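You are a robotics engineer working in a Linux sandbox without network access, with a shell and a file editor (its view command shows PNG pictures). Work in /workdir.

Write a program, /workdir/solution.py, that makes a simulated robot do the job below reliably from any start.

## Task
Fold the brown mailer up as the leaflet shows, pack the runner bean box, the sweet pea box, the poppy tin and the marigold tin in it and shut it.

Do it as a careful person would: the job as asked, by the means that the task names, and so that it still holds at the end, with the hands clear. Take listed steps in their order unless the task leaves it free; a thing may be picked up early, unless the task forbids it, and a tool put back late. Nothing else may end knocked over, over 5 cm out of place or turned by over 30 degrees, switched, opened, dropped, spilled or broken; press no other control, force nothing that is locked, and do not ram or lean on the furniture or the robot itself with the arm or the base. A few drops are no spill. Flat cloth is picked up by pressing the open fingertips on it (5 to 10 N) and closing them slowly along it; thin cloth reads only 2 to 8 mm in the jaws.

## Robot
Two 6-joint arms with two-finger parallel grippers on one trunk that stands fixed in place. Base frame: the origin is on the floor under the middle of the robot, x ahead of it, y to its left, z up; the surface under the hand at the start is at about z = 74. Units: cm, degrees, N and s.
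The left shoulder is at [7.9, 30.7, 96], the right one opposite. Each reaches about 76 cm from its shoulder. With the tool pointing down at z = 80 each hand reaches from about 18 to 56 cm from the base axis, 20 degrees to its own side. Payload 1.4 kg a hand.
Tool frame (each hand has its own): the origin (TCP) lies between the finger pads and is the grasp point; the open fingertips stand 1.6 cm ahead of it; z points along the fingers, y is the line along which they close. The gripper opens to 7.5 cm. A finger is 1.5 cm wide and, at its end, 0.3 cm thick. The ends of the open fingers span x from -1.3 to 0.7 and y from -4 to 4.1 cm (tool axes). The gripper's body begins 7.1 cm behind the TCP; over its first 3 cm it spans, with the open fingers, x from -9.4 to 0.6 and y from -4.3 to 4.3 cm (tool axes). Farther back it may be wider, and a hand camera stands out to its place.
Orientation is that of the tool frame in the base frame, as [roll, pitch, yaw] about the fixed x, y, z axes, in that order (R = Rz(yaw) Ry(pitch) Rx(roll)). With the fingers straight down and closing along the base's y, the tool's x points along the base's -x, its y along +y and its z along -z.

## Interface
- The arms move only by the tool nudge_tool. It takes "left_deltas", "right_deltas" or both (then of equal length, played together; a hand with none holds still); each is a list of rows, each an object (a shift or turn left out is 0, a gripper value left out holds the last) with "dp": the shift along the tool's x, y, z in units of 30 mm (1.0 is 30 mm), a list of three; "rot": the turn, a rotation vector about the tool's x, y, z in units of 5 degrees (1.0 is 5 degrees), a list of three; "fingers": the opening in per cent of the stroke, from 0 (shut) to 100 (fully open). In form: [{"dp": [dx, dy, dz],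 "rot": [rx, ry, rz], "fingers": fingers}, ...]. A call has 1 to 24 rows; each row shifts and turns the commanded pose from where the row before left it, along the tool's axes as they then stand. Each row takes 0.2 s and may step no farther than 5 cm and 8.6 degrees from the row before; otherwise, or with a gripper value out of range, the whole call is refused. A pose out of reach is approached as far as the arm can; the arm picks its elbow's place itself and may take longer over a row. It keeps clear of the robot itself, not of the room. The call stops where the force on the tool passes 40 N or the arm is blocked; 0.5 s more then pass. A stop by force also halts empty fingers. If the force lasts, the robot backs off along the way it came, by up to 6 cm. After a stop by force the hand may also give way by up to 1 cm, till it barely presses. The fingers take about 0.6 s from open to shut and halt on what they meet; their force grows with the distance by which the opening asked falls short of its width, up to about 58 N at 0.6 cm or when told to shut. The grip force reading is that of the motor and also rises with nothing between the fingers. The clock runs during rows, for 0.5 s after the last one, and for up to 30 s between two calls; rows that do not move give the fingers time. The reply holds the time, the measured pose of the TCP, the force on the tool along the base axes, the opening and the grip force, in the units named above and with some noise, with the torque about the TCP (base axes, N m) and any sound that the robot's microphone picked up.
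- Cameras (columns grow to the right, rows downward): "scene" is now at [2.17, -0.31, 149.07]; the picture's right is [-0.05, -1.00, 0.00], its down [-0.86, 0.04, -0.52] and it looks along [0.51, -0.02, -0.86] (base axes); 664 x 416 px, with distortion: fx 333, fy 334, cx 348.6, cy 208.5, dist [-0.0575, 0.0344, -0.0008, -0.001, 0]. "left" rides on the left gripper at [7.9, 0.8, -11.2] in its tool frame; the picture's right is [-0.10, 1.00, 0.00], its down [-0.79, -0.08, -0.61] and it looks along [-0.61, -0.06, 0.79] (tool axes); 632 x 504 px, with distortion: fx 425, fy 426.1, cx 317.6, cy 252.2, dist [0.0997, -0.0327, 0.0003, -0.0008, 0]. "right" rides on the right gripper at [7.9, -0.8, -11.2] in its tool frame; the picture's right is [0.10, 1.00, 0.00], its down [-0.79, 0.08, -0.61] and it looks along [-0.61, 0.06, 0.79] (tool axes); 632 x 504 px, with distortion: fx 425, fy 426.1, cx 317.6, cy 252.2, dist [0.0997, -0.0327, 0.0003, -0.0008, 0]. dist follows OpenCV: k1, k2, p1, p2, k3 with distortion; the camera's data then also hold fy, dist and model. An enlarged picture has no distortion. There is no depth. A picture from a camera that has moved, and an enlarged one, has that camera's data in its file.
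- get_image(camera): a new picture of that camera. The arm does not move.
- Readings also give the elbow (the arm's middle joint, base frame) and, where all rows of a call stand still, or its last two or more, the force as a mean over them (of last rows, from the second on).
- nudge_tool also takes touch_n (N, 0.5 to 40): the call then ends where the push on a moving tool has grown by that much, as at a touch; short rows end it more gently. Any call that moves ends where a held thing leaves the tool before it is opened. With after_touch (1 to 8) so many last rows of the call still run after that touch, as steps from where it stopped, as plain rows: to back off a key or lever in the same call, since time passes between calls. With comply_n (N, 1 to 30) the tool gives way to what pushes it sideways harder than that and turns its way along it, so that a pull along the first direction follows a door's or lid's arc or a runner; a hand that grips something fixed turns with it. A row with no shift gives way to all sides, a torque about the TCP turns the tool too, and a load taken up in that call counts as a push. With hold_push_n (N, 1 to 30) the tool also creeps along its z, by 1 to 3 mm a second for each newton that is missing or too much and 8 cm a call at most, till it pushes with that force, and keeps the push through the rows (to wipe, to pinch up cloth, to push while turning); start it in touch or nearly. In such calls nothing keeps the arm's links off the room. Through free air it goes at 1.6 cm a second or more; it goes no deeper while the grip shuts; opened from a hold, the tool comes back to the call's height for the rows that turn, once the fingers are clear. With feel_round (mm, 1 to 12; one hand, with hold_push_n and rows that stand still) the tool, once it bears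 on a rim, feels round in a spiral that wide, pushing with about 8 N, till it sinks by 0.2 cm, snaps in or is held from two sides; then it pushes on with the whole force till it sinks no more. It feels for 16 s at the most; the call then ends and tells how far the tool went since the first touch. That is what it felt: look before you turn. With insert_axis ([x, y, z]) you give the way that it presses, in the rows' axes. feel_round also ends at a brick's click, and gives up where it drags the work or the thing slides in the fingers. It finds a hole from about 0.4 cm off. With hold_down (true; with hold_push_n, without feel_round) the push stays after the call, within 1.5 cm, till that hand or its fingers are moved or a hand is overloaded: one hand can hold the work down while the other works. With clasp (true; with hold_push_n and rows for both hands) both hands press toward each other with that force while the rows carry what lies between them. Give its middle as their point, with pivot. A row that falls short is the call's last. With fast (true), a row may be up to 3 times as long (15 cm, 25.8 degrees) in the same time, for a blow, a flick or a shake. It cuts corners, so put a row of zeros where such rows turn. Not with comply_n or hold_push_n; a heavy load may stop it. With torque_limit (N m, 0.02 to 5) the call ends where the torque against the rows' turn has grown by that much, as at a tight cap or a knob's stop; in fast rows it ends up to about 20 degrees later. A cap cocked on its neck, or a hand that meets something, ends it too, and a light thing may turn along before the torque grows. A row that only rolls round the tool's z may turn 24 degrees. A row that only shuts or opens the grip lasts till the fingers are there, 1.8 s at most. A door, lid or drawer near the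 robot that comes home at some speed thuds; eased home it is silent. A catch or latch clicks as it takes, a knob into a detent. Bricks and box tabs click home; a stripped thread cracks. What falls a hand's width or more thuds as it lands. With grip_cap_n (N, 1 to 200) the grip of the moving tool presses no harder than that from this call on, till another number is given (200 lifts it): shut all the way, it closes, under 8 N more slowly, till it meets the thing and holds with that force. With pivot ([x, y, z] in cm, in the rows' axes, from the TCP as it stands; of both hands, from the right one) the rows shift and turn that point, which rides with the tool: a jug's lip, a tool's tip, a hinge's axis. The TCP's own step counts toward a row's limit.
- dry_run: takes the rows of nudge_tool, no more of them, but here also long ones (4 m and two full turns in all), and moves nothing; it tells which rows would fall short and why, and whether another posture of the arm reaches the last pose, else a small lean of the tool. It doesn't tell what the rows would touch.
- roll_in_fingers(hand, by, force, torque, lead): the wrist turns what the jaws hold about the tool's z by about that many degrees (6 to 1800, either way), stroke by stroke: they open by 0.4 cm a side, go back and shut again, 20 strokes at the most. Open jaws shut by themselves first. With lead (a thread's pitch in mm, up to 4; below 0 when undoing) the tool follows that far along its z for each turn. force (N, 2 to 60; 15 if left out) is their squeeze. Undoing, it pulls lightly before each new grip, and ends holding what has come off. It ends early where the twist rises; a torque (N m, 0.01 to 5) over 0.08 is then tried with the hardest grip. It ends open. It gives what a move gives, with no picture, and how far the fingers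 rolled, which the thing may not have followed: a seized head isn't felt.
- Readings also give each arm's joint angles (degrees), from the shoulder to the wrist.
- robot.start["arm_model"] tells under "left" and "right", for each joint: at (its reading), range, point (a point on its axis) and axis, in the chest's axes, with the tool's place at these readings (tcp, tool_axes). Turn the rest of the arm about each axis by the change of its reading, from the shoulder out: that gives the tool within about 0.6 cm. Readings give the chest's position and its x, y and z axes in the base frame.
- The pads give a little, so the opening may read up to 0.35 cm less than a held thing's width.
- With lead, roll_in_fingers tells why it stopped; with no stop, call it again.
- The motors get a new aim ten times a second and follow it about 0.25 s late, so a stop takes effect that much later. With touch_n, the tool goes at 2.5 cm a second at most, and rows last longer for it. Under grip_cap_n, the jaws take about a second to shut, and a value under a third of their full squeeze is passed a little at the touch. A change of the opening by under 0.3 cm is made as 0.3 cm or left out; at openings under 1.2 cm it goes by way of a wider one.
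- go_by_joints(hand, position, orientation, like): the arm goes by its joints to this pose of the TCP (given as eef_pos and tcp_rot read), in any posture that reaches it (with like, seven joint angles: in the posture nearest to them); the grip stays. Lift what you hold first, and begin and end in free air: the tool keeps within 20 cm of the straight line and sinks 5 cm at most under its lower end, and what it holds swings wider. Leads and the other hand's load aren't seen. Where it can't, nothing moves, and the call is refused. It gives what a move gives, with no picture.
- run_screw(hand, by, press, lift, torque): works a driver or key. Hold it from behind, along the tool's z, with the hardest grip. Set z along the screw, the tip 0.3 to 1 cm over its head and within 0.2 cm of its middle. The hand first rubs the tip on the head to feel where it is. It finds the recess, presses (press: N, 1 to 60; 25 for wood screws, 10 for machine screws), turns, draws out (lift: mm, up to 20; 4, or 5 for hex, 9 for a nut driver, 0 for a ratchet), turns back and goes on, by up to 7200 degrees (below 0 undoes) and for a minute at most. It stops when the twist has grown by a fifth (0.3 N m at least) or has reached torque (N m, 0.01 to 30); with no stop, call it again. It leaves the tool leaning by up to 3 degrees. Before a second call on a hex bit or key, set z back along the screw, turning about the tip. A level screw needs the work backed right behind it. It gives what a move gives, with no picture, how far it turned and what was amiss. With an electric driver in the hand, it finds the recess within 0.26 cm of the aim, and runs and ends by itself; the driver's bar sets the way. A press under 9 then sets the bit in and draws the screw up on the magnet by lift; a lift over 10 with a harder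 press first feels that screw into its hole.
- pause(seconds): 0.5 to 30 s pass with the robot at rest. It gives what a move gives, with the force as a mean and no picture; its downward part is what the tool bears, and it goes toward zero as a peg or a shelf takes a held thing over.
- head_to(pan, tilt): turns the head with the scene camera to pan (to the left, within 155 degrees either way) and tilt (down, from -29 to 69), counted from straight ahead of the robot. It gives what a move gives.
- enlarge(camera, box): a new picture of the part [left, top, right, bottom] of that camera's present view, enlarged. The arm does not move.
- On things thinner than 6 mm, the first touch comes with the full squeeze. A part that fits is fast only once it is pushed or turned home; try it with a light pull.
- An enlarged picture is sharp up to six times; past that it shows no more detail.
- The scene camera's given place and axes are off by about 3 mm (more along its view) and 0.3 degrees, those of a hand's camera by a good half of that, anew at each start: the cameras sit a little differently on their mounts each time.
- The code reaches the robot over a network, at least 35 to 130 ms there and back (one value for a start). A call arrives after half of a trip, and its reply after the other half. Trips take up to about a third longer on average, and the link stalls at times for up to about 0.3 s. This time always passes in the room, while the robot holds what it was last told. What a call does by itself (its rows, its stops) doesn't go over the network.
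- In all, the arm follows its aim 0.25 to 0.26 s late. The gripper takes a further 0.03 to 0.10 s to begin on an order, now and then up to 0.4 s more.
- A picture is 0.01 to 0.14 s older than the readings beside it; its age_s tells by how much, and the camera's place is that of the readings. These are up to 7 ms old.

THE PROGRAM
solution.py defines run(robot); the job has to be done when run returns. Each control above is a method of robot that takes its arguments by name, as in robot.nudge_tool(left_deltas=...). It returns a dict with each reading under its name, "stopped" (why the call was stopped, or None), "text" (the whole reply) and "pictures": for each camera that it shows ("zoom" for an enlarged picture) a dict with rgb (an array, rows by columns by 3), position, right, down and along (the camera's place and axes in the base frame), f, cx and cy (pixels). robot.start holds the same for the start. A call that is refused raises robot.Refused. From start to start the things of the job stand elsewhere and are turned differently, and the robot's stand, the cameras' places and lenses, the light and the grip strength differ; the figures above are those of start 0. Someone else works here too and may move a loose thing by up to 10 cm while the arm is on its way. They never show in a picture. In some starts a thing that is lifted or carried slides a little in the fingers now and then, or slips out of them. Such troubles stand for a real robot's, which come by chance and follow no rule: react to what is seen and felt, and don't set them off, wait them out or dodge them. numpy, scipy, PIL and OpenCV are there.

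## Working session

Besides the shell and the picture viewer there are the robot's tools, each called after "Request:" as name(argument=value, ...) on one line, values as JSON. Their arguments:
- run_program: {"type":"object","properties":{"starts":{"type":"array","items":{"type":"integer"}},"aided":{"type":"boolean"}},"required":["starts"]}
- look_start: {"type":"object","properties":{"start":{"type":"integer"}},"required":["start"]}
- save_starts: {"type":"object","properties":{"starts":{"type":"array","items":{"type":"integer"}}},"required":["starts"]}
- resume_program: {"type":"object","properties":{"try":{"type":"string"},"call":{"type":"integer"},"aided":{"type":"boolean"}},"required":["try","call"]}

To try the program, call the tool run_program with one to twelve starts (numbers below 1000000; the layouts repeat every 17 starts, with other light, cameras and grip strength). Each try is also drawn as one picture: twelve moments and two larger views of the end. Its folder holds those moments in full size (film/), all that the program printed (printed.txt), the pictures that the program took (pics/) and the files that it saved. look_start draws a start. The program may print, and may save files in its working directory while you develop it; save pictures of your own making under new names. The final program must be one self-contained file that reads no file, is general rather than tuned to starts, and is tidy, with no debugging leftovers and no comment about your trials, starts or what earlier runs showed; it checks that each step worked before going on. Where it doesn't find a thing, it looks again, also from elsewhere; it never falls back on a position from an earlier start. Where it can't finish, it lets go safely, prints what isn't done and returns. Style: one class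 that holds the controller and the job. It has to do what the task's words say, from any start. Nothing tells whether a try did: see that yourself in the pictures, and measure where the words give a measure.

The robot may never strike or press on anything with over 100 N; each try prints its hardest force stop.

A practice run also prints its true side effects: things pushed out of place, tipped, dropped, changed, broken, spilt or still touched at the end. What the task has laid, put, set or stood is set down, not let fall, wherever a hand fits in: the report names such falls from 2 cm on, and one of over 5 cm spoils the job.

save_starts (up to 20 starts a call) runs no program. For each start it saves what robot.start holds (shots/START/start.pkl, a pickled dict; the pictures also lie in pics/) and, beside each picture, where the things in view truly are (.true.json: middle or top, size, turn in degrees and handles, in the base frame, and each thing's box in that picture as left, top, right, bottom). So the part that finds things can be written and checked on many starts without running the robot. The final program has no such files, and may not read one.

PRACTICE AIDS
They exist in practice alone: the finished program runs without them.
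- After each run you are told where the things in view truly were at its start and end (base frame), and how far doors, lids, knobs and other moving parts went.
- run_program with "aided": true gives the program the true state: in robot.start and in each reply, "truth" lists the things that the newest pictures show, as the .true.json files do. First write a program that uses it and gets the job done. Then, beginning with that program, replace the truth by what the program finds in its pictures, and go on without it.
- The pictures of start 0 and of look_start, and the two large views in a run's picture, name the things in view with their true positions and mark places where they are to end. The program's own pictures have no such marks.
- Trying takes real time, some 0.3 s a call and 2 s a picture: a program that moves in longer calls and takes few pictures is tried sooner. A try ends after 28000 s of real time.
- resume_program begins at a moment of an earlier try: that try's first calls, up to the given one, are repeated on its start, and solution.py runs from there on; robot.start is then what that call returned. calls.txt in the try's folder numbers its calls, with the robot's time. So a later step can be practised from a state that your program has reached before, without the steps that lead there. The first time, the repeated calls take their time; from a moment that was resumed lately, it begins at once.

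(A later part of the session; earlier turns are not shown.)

```bash
cd /workdir && cat src/f_fold.py
```

```text
    # ----- Folding: the front and back walls -----

    def tool(self, toward_u, toward_v, camera_side=(0, -1)):
        """Tool axes with the fingers down, but tilted by these angles toward +u and +v."""
        slope = np.tan(np.radians([toward_u, toward_v]))
        return self.axes @ frame(np.r_[slope, -1], vec(*camera_side, 0))

    def on(self, panel, u, v, angles, axes=None, opening=None, press=0.0, shove=0.0, off=0.4):
        """A waypoint on a panel's outer face, at the place that is (u, v) in the flat blank.

        The panel is pressed the way that it folds, and shoved toward its crease.
        """
        rotation, shift = folded({**self.angles, "floor": 0, **angles})[panel]
        push = rotation @ np.r_[-shove * vec(*PANELS[panel].way), press]
        return Waypoint(self.at(*(rotation @ vec(u, v, -off) + shift)), axes, opening, self.axes @ push)

    @staticmethod
    def by_pad(point, outward):
        """The same waypoint for the pad of one open finger: the one on the outward side."""
        across = point.axes[:, 1] * np.sign(point.axes[:, 1] @ outward)
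        return point._replace(tip=point.tip - across * point.opening / 2)

    def pinning(self, u, v, axes, force):
        """Waypoints that come down on flat card and pin it to the table."""
        return [(self.at(u, v, 1.6), axes, 0), (self.at(u, v, 0.5), axes, 0, -force * Z)]

    def lift_edge(self, hand, edge, angles, shove):
        """Swing flat card up by the friction of a pad on its edge; anew and harder if it slips off."""
        for shove in shove + np.arange(4):
            self.go({hand: [edge(5, 1.2), edge(0, 1, -3)]})
            self.go({hand: [edge(0, 0, -4, shove), edge(0, 0, -2, shove), edge(0, 0, -2, shove)]}, step=1)
            self.go({hand: [edge(a, 0, min(a / 4, 2.5), shove) for a in angles]}, step=1)
            give = self.tip(hand, self.command[hand])[0] - self.aim[hand].tip
            self.st("lift %d lag %.2f" % (shove, self.lag(hand) @ give / (give @ give)), hand)
            if self.lag(hand) @ give < 0.55 * give @ give:
                return self.go({hand: [edge(0.7 * angles[-1], shove=0.4 * shove), edge(0.45 * angles[-1], 0.3),
                                       edge(0.45 * angles[-1], 3)]}, step=1.5)
            self.go({hand: [edge(angles[-1], 2)]})
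        raise Interrupted("the card slipped off the finger")

    def raise_walls(self):
        """With the lid to one side: crease the front and back walls so that they stay up."""
        rear, fore = HANDS if self.axes[1, 1] > 0 else HANDS[::-1]
        near = -np.sign(self.axes[0, 0])
        u = 3 * near * (1 if self.origin[0] > 35.5 else -1)

        def lean(angle):
            return frame(vec(0, -near * sin(angle), -cos(angle)), -X)

        def swung(angle, radius):
            return self.at(u, 5.65 + radius * cos(angle), radius * sin(angle))

        def edge(angle, beyond=0.0, lift=0.0, shove=0.0):
            push = self.axes @ turn(X, -angle) @ vec(0, shove, lift)
            point = Waypoint(swung(180 - angle, 17.1 + beyond), self.tool(0, 5, (near, 0)), 7.5, push)
            return self.by_pad(point, -self.axes[:, 1])

        def front(angle, press=0.0, shove=0.0, off=0.4):
            return self.on("front", u, -10.15, {"front": angle}, lean(54 + angle / 12), 0, press, shove, off)

        def back(angle, press=0.0, off=0.4):
            return self.on("back", u, 11.4, {"back": angle}, lean(-56), 0, press, off=off)

        rest = max(self.angles["back"], 6)
        if self.angles["front"] < 14:
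            # A little fold in the back crease leaves both ends of the blank off the table.
            self.go({rear: self.way_to(rear, self.at(u, 7.5, 8), lean(-50), 0) + self.pinning(u, 7.5, lean(-50), 18),
                     fore: self.way_to(fore, *edge(25, 3)[:3])})
            self.lift_edge(fore, edge, (3, 8, 16, 26, 35), 12)
            self.st("rocked")
            to_floor = [(self.at(u, 7.5, 0.5), None), (self.at(u, 7, 3), lean(-34)), (self.at(u, 0, 3), None)]
        else:
            self.go({rear: self.way_to(rear, self.at(u, 1, 9), lean(-34), 0),
                     fore: self.way_to(fore, self.at(u, -17, 9), lean(8), 0)})
            to_floor = [(self.at(u, 0, 3), None)]
        # The shut fingers slide under the front wall and fold it over.
        self.go({fore: [(self.at(u, -16, 7), lean(8), 0), (self.at(u, -15, 3), lean(54)),
                        (self.at(u, -13, 0.65), None)]})
        self.st("ramp", fore)
        self.go({fore: [(self.at(u, -9.6, 0.65), None)]}, step=1.2)
        self.go({rear: to_floor})
        self.go({rear: [(self.at(u, 0, 0.5), None, 0, -18 * Z)]}, step=1)
        self.go({fore: [front(a, 6.5) for a in (15, 30, 50, 70, 90, 110, 125, 138)]}, step=1.5)
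        self.go({fore: [front(144, 9), front(145, 12, 5)]})
        self.st("front over", fore)
        if self.tip(fore)[0][2] < TABLE + 1.1:
            raise Interrupted("the front wall was missed")
        # The folded front wall pins the mailer while the other hand goes round behind the lid.
        low = max(rest - 12, 0)
        self.go({rear: [(self.at(u, 0.3, 0.5), None), (self.at(u, 3, 6), None), (swung(rest + 12, 25.5), None),
                        (swung(low + 7, 25), lean(-56)), (swung(low + 1.5, 23.7), None)]})
        self.st("ramp", rear)
        self.go({rear: [(swung(low + 1.8, 21), None), (swung(low + 3, 20), None)]}, step=1.2)
        self.go({rear: [(swung(a, radius), lean(-tilt)) for a, radius, tilt in (
            (10, 20, 58), (20, 19.8, 64), (30, 19.5, 68), (40, 18.5, 68), (50, 16, 68), (58, 13, 66), (67, 10, 62),
            (78, 7, 58)) if a > low] + [back(a, 5.5) for a in (100, 120, 132, 142)]}, step=2)
        self.st("back over", rear, fore)
        self.go({fore: [front(145, 11, 3)], rear: [back(146, 8)]})
        for _ in range(2):
            self.robot.pause(seconds=22)
        self.st("pressed", rear, fore)
        self.go({fore: [front(140, 8, 4)], rear: [back(a, off=0.5) for a in (135, 110, 85, 55)]
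                 + [(self.at(u, 17, 5), lean(-50))]}, step=1.5)
        self.go({fore: [front(a, off=0.5) for a in (135, 110, 80, 55)] + [(self.at(u, -14, 6), lean(40))]}, step=2)
        # As it springs back, the front wall pushes the mailer off the finger.
        self.origin, self.axes = self.at(0, 2), self.axes @ turn(Z, 1.5 * u)
        self.angles.update(floor=0, front=86, back=83)

    def carry_plan(self, origin, yaw):
        """The hand and the waypoints that take the mailer by its front wall farthest toward a pose."""
        spin = wrap(yaw - turn_of(self.axes)[2])
        wall, _ = folded(self.angles)["front"]
        card, plans = KDTree(self.card_points()), []
        for hand, u, side, lean in product(HANDS, (-6, -3, 3, 6), (1, -1), (-25, 0, 25)):
            if (self.chain[hand]["point"][0] - self.origin) @ self.axes[:, 1] > -5:
                continue
            axes = self.axes @ wall @ turn(Z, lean) @ frame(Y, side * X)
            tip = self.on("front", u, -8.6, {}, off=0).tip
            way, angles = [], self.reach(hand, tip - 3 * axes[:, 2], axes)
            for part in np.linspace(0, 1, 9):
                swing, place = turn(Z, part * spin), self.origin + part * (origin - self.origin)
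                pose = place + swing @ (tip - self.origin), swing @ axes
                if angles is None or (angles := self.reach(hand, *pose, angles)) is None:
                    break
                centres, radii = (balls[-9:] for balls in self.arm_balls(hand, angles, 0))
                if np.min(card.query(self.origin + (centres - place) @ swing)[0] - radii) < 1.2:
                    break
                way.append(Waypoint(*pose))
                cost = abs(u) + abs(lean) / 5 + way[0].tip[1] * SIDE[hand] - 50 * len(way)
                plans.append((cost, hand, way[:], place, swing @ self.axes))
        if not plans:
            raise Unfinished("the front wall is out of reach")
        return min(plans, key=lambda plan: plan[0])[1:]

    def facing_place(self):
        """Where the mailer is to stand while its front wall faces the robot."""
        return vec(min(max(40.3, self.top[:, 0].min() + 8), self.farthest() - 0.9), self.middle, TABLE)

    def farthest(self):
        """How far out the mailer may stand and leave the wrists room in front of the leaflet."""
        return max(self.leaflet[:, 0].min() - 19, 39.8)

    def is_facing(self, slack=1.0):
        return (np.linalg.norm(self.origin - self.facing_place()) < 2 * slack
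                and STAND_FRONT + 22 < self.origin[0] < self.farthest() + (slack - 1) / 2
                and abs(wrap(turn_of(self.axes)[2] + 90)) < 6 * slack)

    def carry(self):
        """Take the mailer by its front wall and turn it to face the robot, as far as one grip goes."""
        hand, way, origin, axes = self.carry_plan(self.facing_place(), -90)
        first, last = way[0], way[-1]
        self.log("carry", hand, len(way))
        self.go({hand: self.way_to(hand, first.tip - 7 * first.axes[:, 2], first.axes, 4) + [first]})
        self.go({hand: [(None, None, 0)]}, grip_cap_n=20)
        self.go({hand: [(point.tip + 0.4 * Z, point.axes) for point in way] + [last]}, step=2, swing=5)
        self.origin, self.axes = origin, axes
        self.go({hand: [(None, None, 3), (None, None, 3), (last.tip - 7 * last.axes[:, 2], None)]},
                grip_cap_n=200)

    # ----- Folding: the ears and the sides -----

    def pin_floor(self, hand, u, force, v=-0.7):
        """Reach into the mailer and pin its floor."""
        axes = self.tool(-30 * SIDE[hand], 27)
        inside = self.at(u, -0.7, 1.6)
        self.go({hand: self.way_to(hand, inside - 10 * axes[:, 2], axes, 0) + [(inside, axes)]
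                 + self.pinning(u, v, axes, force)})
        if self.reply[hand + "_ft_force"][2] > 25:
            self.go({hand: [self.aim[hand]._replace(push=-force * 23 / self.reply[hand + "_ft_force"][2] * Z)]})

    def unpin(self, hand):
        tip, axes = self.aim[hand][:2]
        inside = self.at((tip - self.origin) @ self.axes[:, 0], -0.7, 1.6)
        self.go({hand: [(tip, axes), (tip + Z, axes), (inside, axes), (inside - 11 * axes[:, 2], axes)]})

    def ears_out(self, hand):
        return [ear for ear in ("back", "front") if self.angles[f"{hand} {ear} ear"] < 87]

    def fold_ears(self, hand):
        """Bend the ears of one side well past square, so that they stay turned in.

        The pinning hand leans the front wall out a little, which keeps its ear off the floor.
        """
        side, other = SIDE[hand], OTHER[hand]
        # The ear's angle, and how far the hand leans out, leans to the robot and is rolled there.
        leans = {"back": ([0, 60, 90, 145], [50, 45, 40, 25], [14, 18, 28, 38], [0, 0, 0, 0]),
                 "front": ([0, 60, 90, 145], [15, 30, 35, 38], [22, 16, 10, 0], [2.4, 0.9, 0.3, 0])}
        self.face_robot()
        self.pin_floor(other, -2 * side, 16, -2.4 if self.angles["front"] > 80 else -0.7)
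        self.angles["front"] = min(self.angles["front"], 80)
        self.st("pinned", other)
        for ear in self.ears_out(hand):
            name, (stages, out, back, aside) = f"{hand} {ear} ear", leans[ear]
            v, most, outside = (7.8, 157, 19) if ear == "back" else (-7.8, 144, 13.8)
            start = self.angles[name]
            clear = -3 * self.axes @ unit(folded(self.angles)[name][0][:, 2] * (1, 1, 0))

            def behind(angle, press=0.0, u=13.8):
                axes = self.tool(-side * np.interp(angle, stages, out), np.interp(angle, stages, back),
                                 (side * np.interp(angle, stages, aside), -1))
                return self.on(name, side * u, v, {name: angle}, axes, 0, press)

            first = behind(start, u=outside)
            self.go({hand: self.way_to(hand, first.tip + clear + 8 * Z, first.axes, 0)
                     + [(first.tip + clear, None), (behind(start).tip + clear, None)]})
            self.st("behind", hand)
            self.angles[name] = 45
            self.go({hand: [behind(a, np.clip(a / 10, 0, 2.3)) for a in (start, 25, 50, 75, 100, 120, 140, most)
                            if a >= start]}, step=1.5)
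            self.st(name, hand)
            if side * self.lag(hand) @ self.axes[:, 0] < 1.5:
                self.angles[name] = 95
                self.robot.pause(seconds=14)
            self.go({hand: [behind(a) for a in (135, 115, 95, 65)]}, step=1)
            self.go({hand: [(self.at(side * 16, np.sign(v) * 3, 7), None)]})
        self.unpin(other)

    def square_walls(self, hand):
        """Nudge the back and front walls upright, from where folding the ears has left them."""
        side = SIDE[hand]

        def back(angle, press=0.0, u=8.3):
            return self.on("back", side * u, 9.4, {"back": angle}, self.tool(-66 * side, 18), 0, press, off=1.1)

        def front(angle, press=0.0):
            return self.on("front", side * 4, -9.6, {"front": angle}, self.tool(-25 * side, 18, (side, -1)), 0, press)

        wide = 1.2 * self.axes[:, 1]
        self.go({hand: self.way_to(hand, self.at(side * 19, 3, 7), back(0).axes, 0)
                 + [(back(50, u=16).tip + wide, None), (back(50).tip + wide, None)]})
        self.go({hand: [back(70), back(92, 3.5)]}, step=1)
        self.go({hand: [back(90), back(70)]}, step=0.5)
        self.go({hand: [back(65, u=16), (self.at(side * 17, -4, 9), front(0).axes), (front(45).tip + 7 * Z, None),
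                        front(45)]})
        self.go({hand: [front(70), front(91, 2)]}, step=1)
        self.go({hand: [front(70)]}, step=0.6)
        self.go({hand: [(front(55).tip + 8 * Z, None)]})
        self.angles.update(front=85, back=85)
        self.st("square")

    def bend(self, hand):
        """How far a side's inner wall is bent from its outer wall."""
        return self.angles[hand + " top"] + self.angles[hand + " inner"]

    def on_inner(self, hand, outer, bend, u, *more, **named):
        """A waypoint on a side's inner wall, with the outer wall up and the two bent so far."""
        angles = {f"{hand} outer": outer, f"{hand} top": bend / 2, f"{hand} inner": bend / 2}
        return self.on(f"{hand} inner", SIDE[hand] * u, 0, angles, *more, **named)

    def curl_side(self, hand):
        """Bend the end of a side's flat strip up a little, and slide the shut fingers under it."""
        side = SIDE[hand]

        def edge(bend, beyond=0.0, lift=0.0, shove=0.0):
            point = self.on_inner(hand, 0, bend, 22.1 + beyond, self.tool(-12 * side, 3), 2.8, lift, shove, off=0.14)
            return self.by_pad(point, side * self.axes[:, 0])

        self.go({hand: self.way_to(hand, *edge(50, 4)[:3])})
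        self.lift_edge(hand, edge, (5, 12, 25, 40, 54, 66), 8)
        self.go({hand: [(self.at(side * 25, 0, 6), None), (self.at(side * 25, 0, 6), self.tool(-54 * side, 10), 0),
                        (self.at(side * 23.6, 0, 0.75), None)]})
        self.st("ramp", hand)
        self.go({hand: [(self.at(side * 21.3, 0, 0.75), None), (self.at(side * 20.1, 0, 1.1), None)]}, step=0.8)

    def roll_side(self, hand):
        """Stand a side's outer wall up against the ears, and turn its inner wall in over them."""
        side, outer, bend = SIDE[hand], self.angles[hand + " outer"], max(self.bend(hand), 35)

        def behind(outer, bend, lean, opening, press=0.0, u=19.8, off=0.2):
            point = self.on_inner(hand, outer, bend, u, self.tool(-side * lean, 22), opening, press, off=off)
            return self.by_pad(point, -side * self.axes[:, 0])

        rise = [(a, bend, lean, opening) for a, lean, opening in (
            (0, 48, 0), (15, 45, 1.5), (40, 38, 5), (65, 33, 7.5), (90, 30, 7.5)) if a > outer - 15]
        if outer < 15:
            self.curl_side(hand)
        else:
            self.go({hand: self.way_to(hand, *behind(outer, bend, *rise[0][2:], off=2.5)[:3])})
        self.go({hand: [behind(*stage, 2) for stage in rise]}, step=0.8)
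        self.st("up", hand)
        self.go({OTHER[hand]: [self.aim[OTHER[hand]]._replace(push=-13 * Z)],
                 hand: [behind(90, *stage) for stage in (
                     (60, 30, 7.5, 4), (90, 22, 7.5, 3.5, 20.3), (115, 14, 7, 3.5, 20.6)) if stage[0] > bend - 25]},
                step=1)
        self.st("over", hand)

    def gather_side(self, hand):
        """Come astride a side that has sprung back curled, stand it up and turn its inner wall down."""
        side, name = SIDE[hand], hand + " outer"

        def astride(outer, lean, opening, press=0.0, off=0.2):
            point = self.on(name, side * 15, 0, {name: outer}, self.tool(-side * lean, 22), opening, press, off=off)
            return self.by_pad(point, side * self.axes[:, 0])

        first = astride(self.angles[name], 42, 7.5, off=0.6)
        self.go({hand: self.way_to(hand, first.tip - 5 * first.axes[:, 2], first.axes, 7.5) + [first]})
        self.st("astride", hand)
        for stage in ((70, 38, 7.5, 2), (90, 35, 7.5, 3.5), (90, 30, 4.4, 3.5), (90, 12, 4.4, 3.5), (90, 0, 4.4, 3)):
            self.go({hand: [astride(*stage)]}, step=0.8)
            self.st(str(stage), hand)

    def seat_tabs(self, hand):
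        """A hard pinch brings a side's tabs over their slots, and under a light one they can be pushed in.

        The gripper often sticks between the two, so its force is checked.
        """
        pinch = Waypoint(self.at(SIDE[hand] * 9.6, 0, 2.1), self.tool(0, 22), 0)
        for _ in range(14):
            self.move({hand: [pinch._replace(opening=1.7)] * 2}, step=0.5)
            for cap in (200, 5):
                self.move({hand: [pinch] * 3}, grip_cap_n=cap)
            self.sl("pinched", hand)
            if not 0.6 < self.gap(hand) < 1.6:
                raise Interrupted("the side wall is not between the fingers")
            for down in (9, 14, 19, 23) if self.reply[hand + "_gripper_force"] < 16 else ():
                if self.clicks < 2 and self.tip(hand)[0][2] > TABLE + 0.8:
                    self.move({hand: [pinch._replace(push=-down * Z)]})
                    self.sl("  down %d" % down, hand)
            if self.clicks >= 2:
                break
        self.go({hand: [pinch, pinch._replace(opening=3), pinch._replace(opening=3)]}, grip_cap_n=200)

    def lock_side(self, hand):
        """Roll a side's wall over, pinch it flat and push its two tabs home in the floor."""
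        self.face_robot()
        side, other, upright = SIDE[hand], OTHER[hand], self.tool(0, 22)
        self.pin_floor(other, side, 22)
        self.st("pinned", other)
        if self.angles[hand + " outer"] > 80:
            self.go({hand: self.way_to(hand, self.at(side * 8, -3, 10), upright, 7)
                     + [(self.at(side * 8, 0, 2.8), upright)]})
        else:
            if not self.locked and min(self.angles["front"], self.angles["back"]) < 82:
                self.square_walls(hand)
            (self.gather_side if self.angles[hand + " outer"] > 30 and self.bend(hand) > 70 else self.roll_side)(hand)
        self.angles.update({f"{hand} {part}": angle for part, angle in LOCKED_SIDE.items()})
        inward = -2 * side * self.axes[:, 0]
        for gap, w, down in ((4.6, 2.8, 2), (3.2, 1.6, 4), (2.3, 1.1, 4)):
            self.go({hand: [(self.at(side * (10.2 - gap / 2), 0, w), upright, gap, inward - down * Z)]}, step=0.6)
            self.sl("gap %.1f" % gap, hand)
        # From here on the other hand only keeps the mailer from being lifted.
        self.move({other: [(self.aim[other].tip + 0.7 * Z, None)]})
        self.seat_tabs(hand)
        self.go({hand: [(self.at(side * 9.5, -3, 10), None)]})
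        self.unpin(other)

    def press_side(self, hand):
        """Press a rolled side wall right down on its tabs."""
        side = SIDE[hand]
        top = Waypoint(self.at(side * 9.7, 0, 6.1), self.tool(-8 * side, 20, (side, 0)), 0)
        if self.move({hand: self.way_to(hand, top.tip + 3 * Z, top.axes, 0) + [top]}):
            self.move({hand: [top._replace(push=-down * Z) for down in (12, 22, 22, 22, 0)]})
        self.sl("pressed", hand)
        self.move({hand: [(self.aim[hand].tip + 4 * Z, None)]})
        self.look()
```

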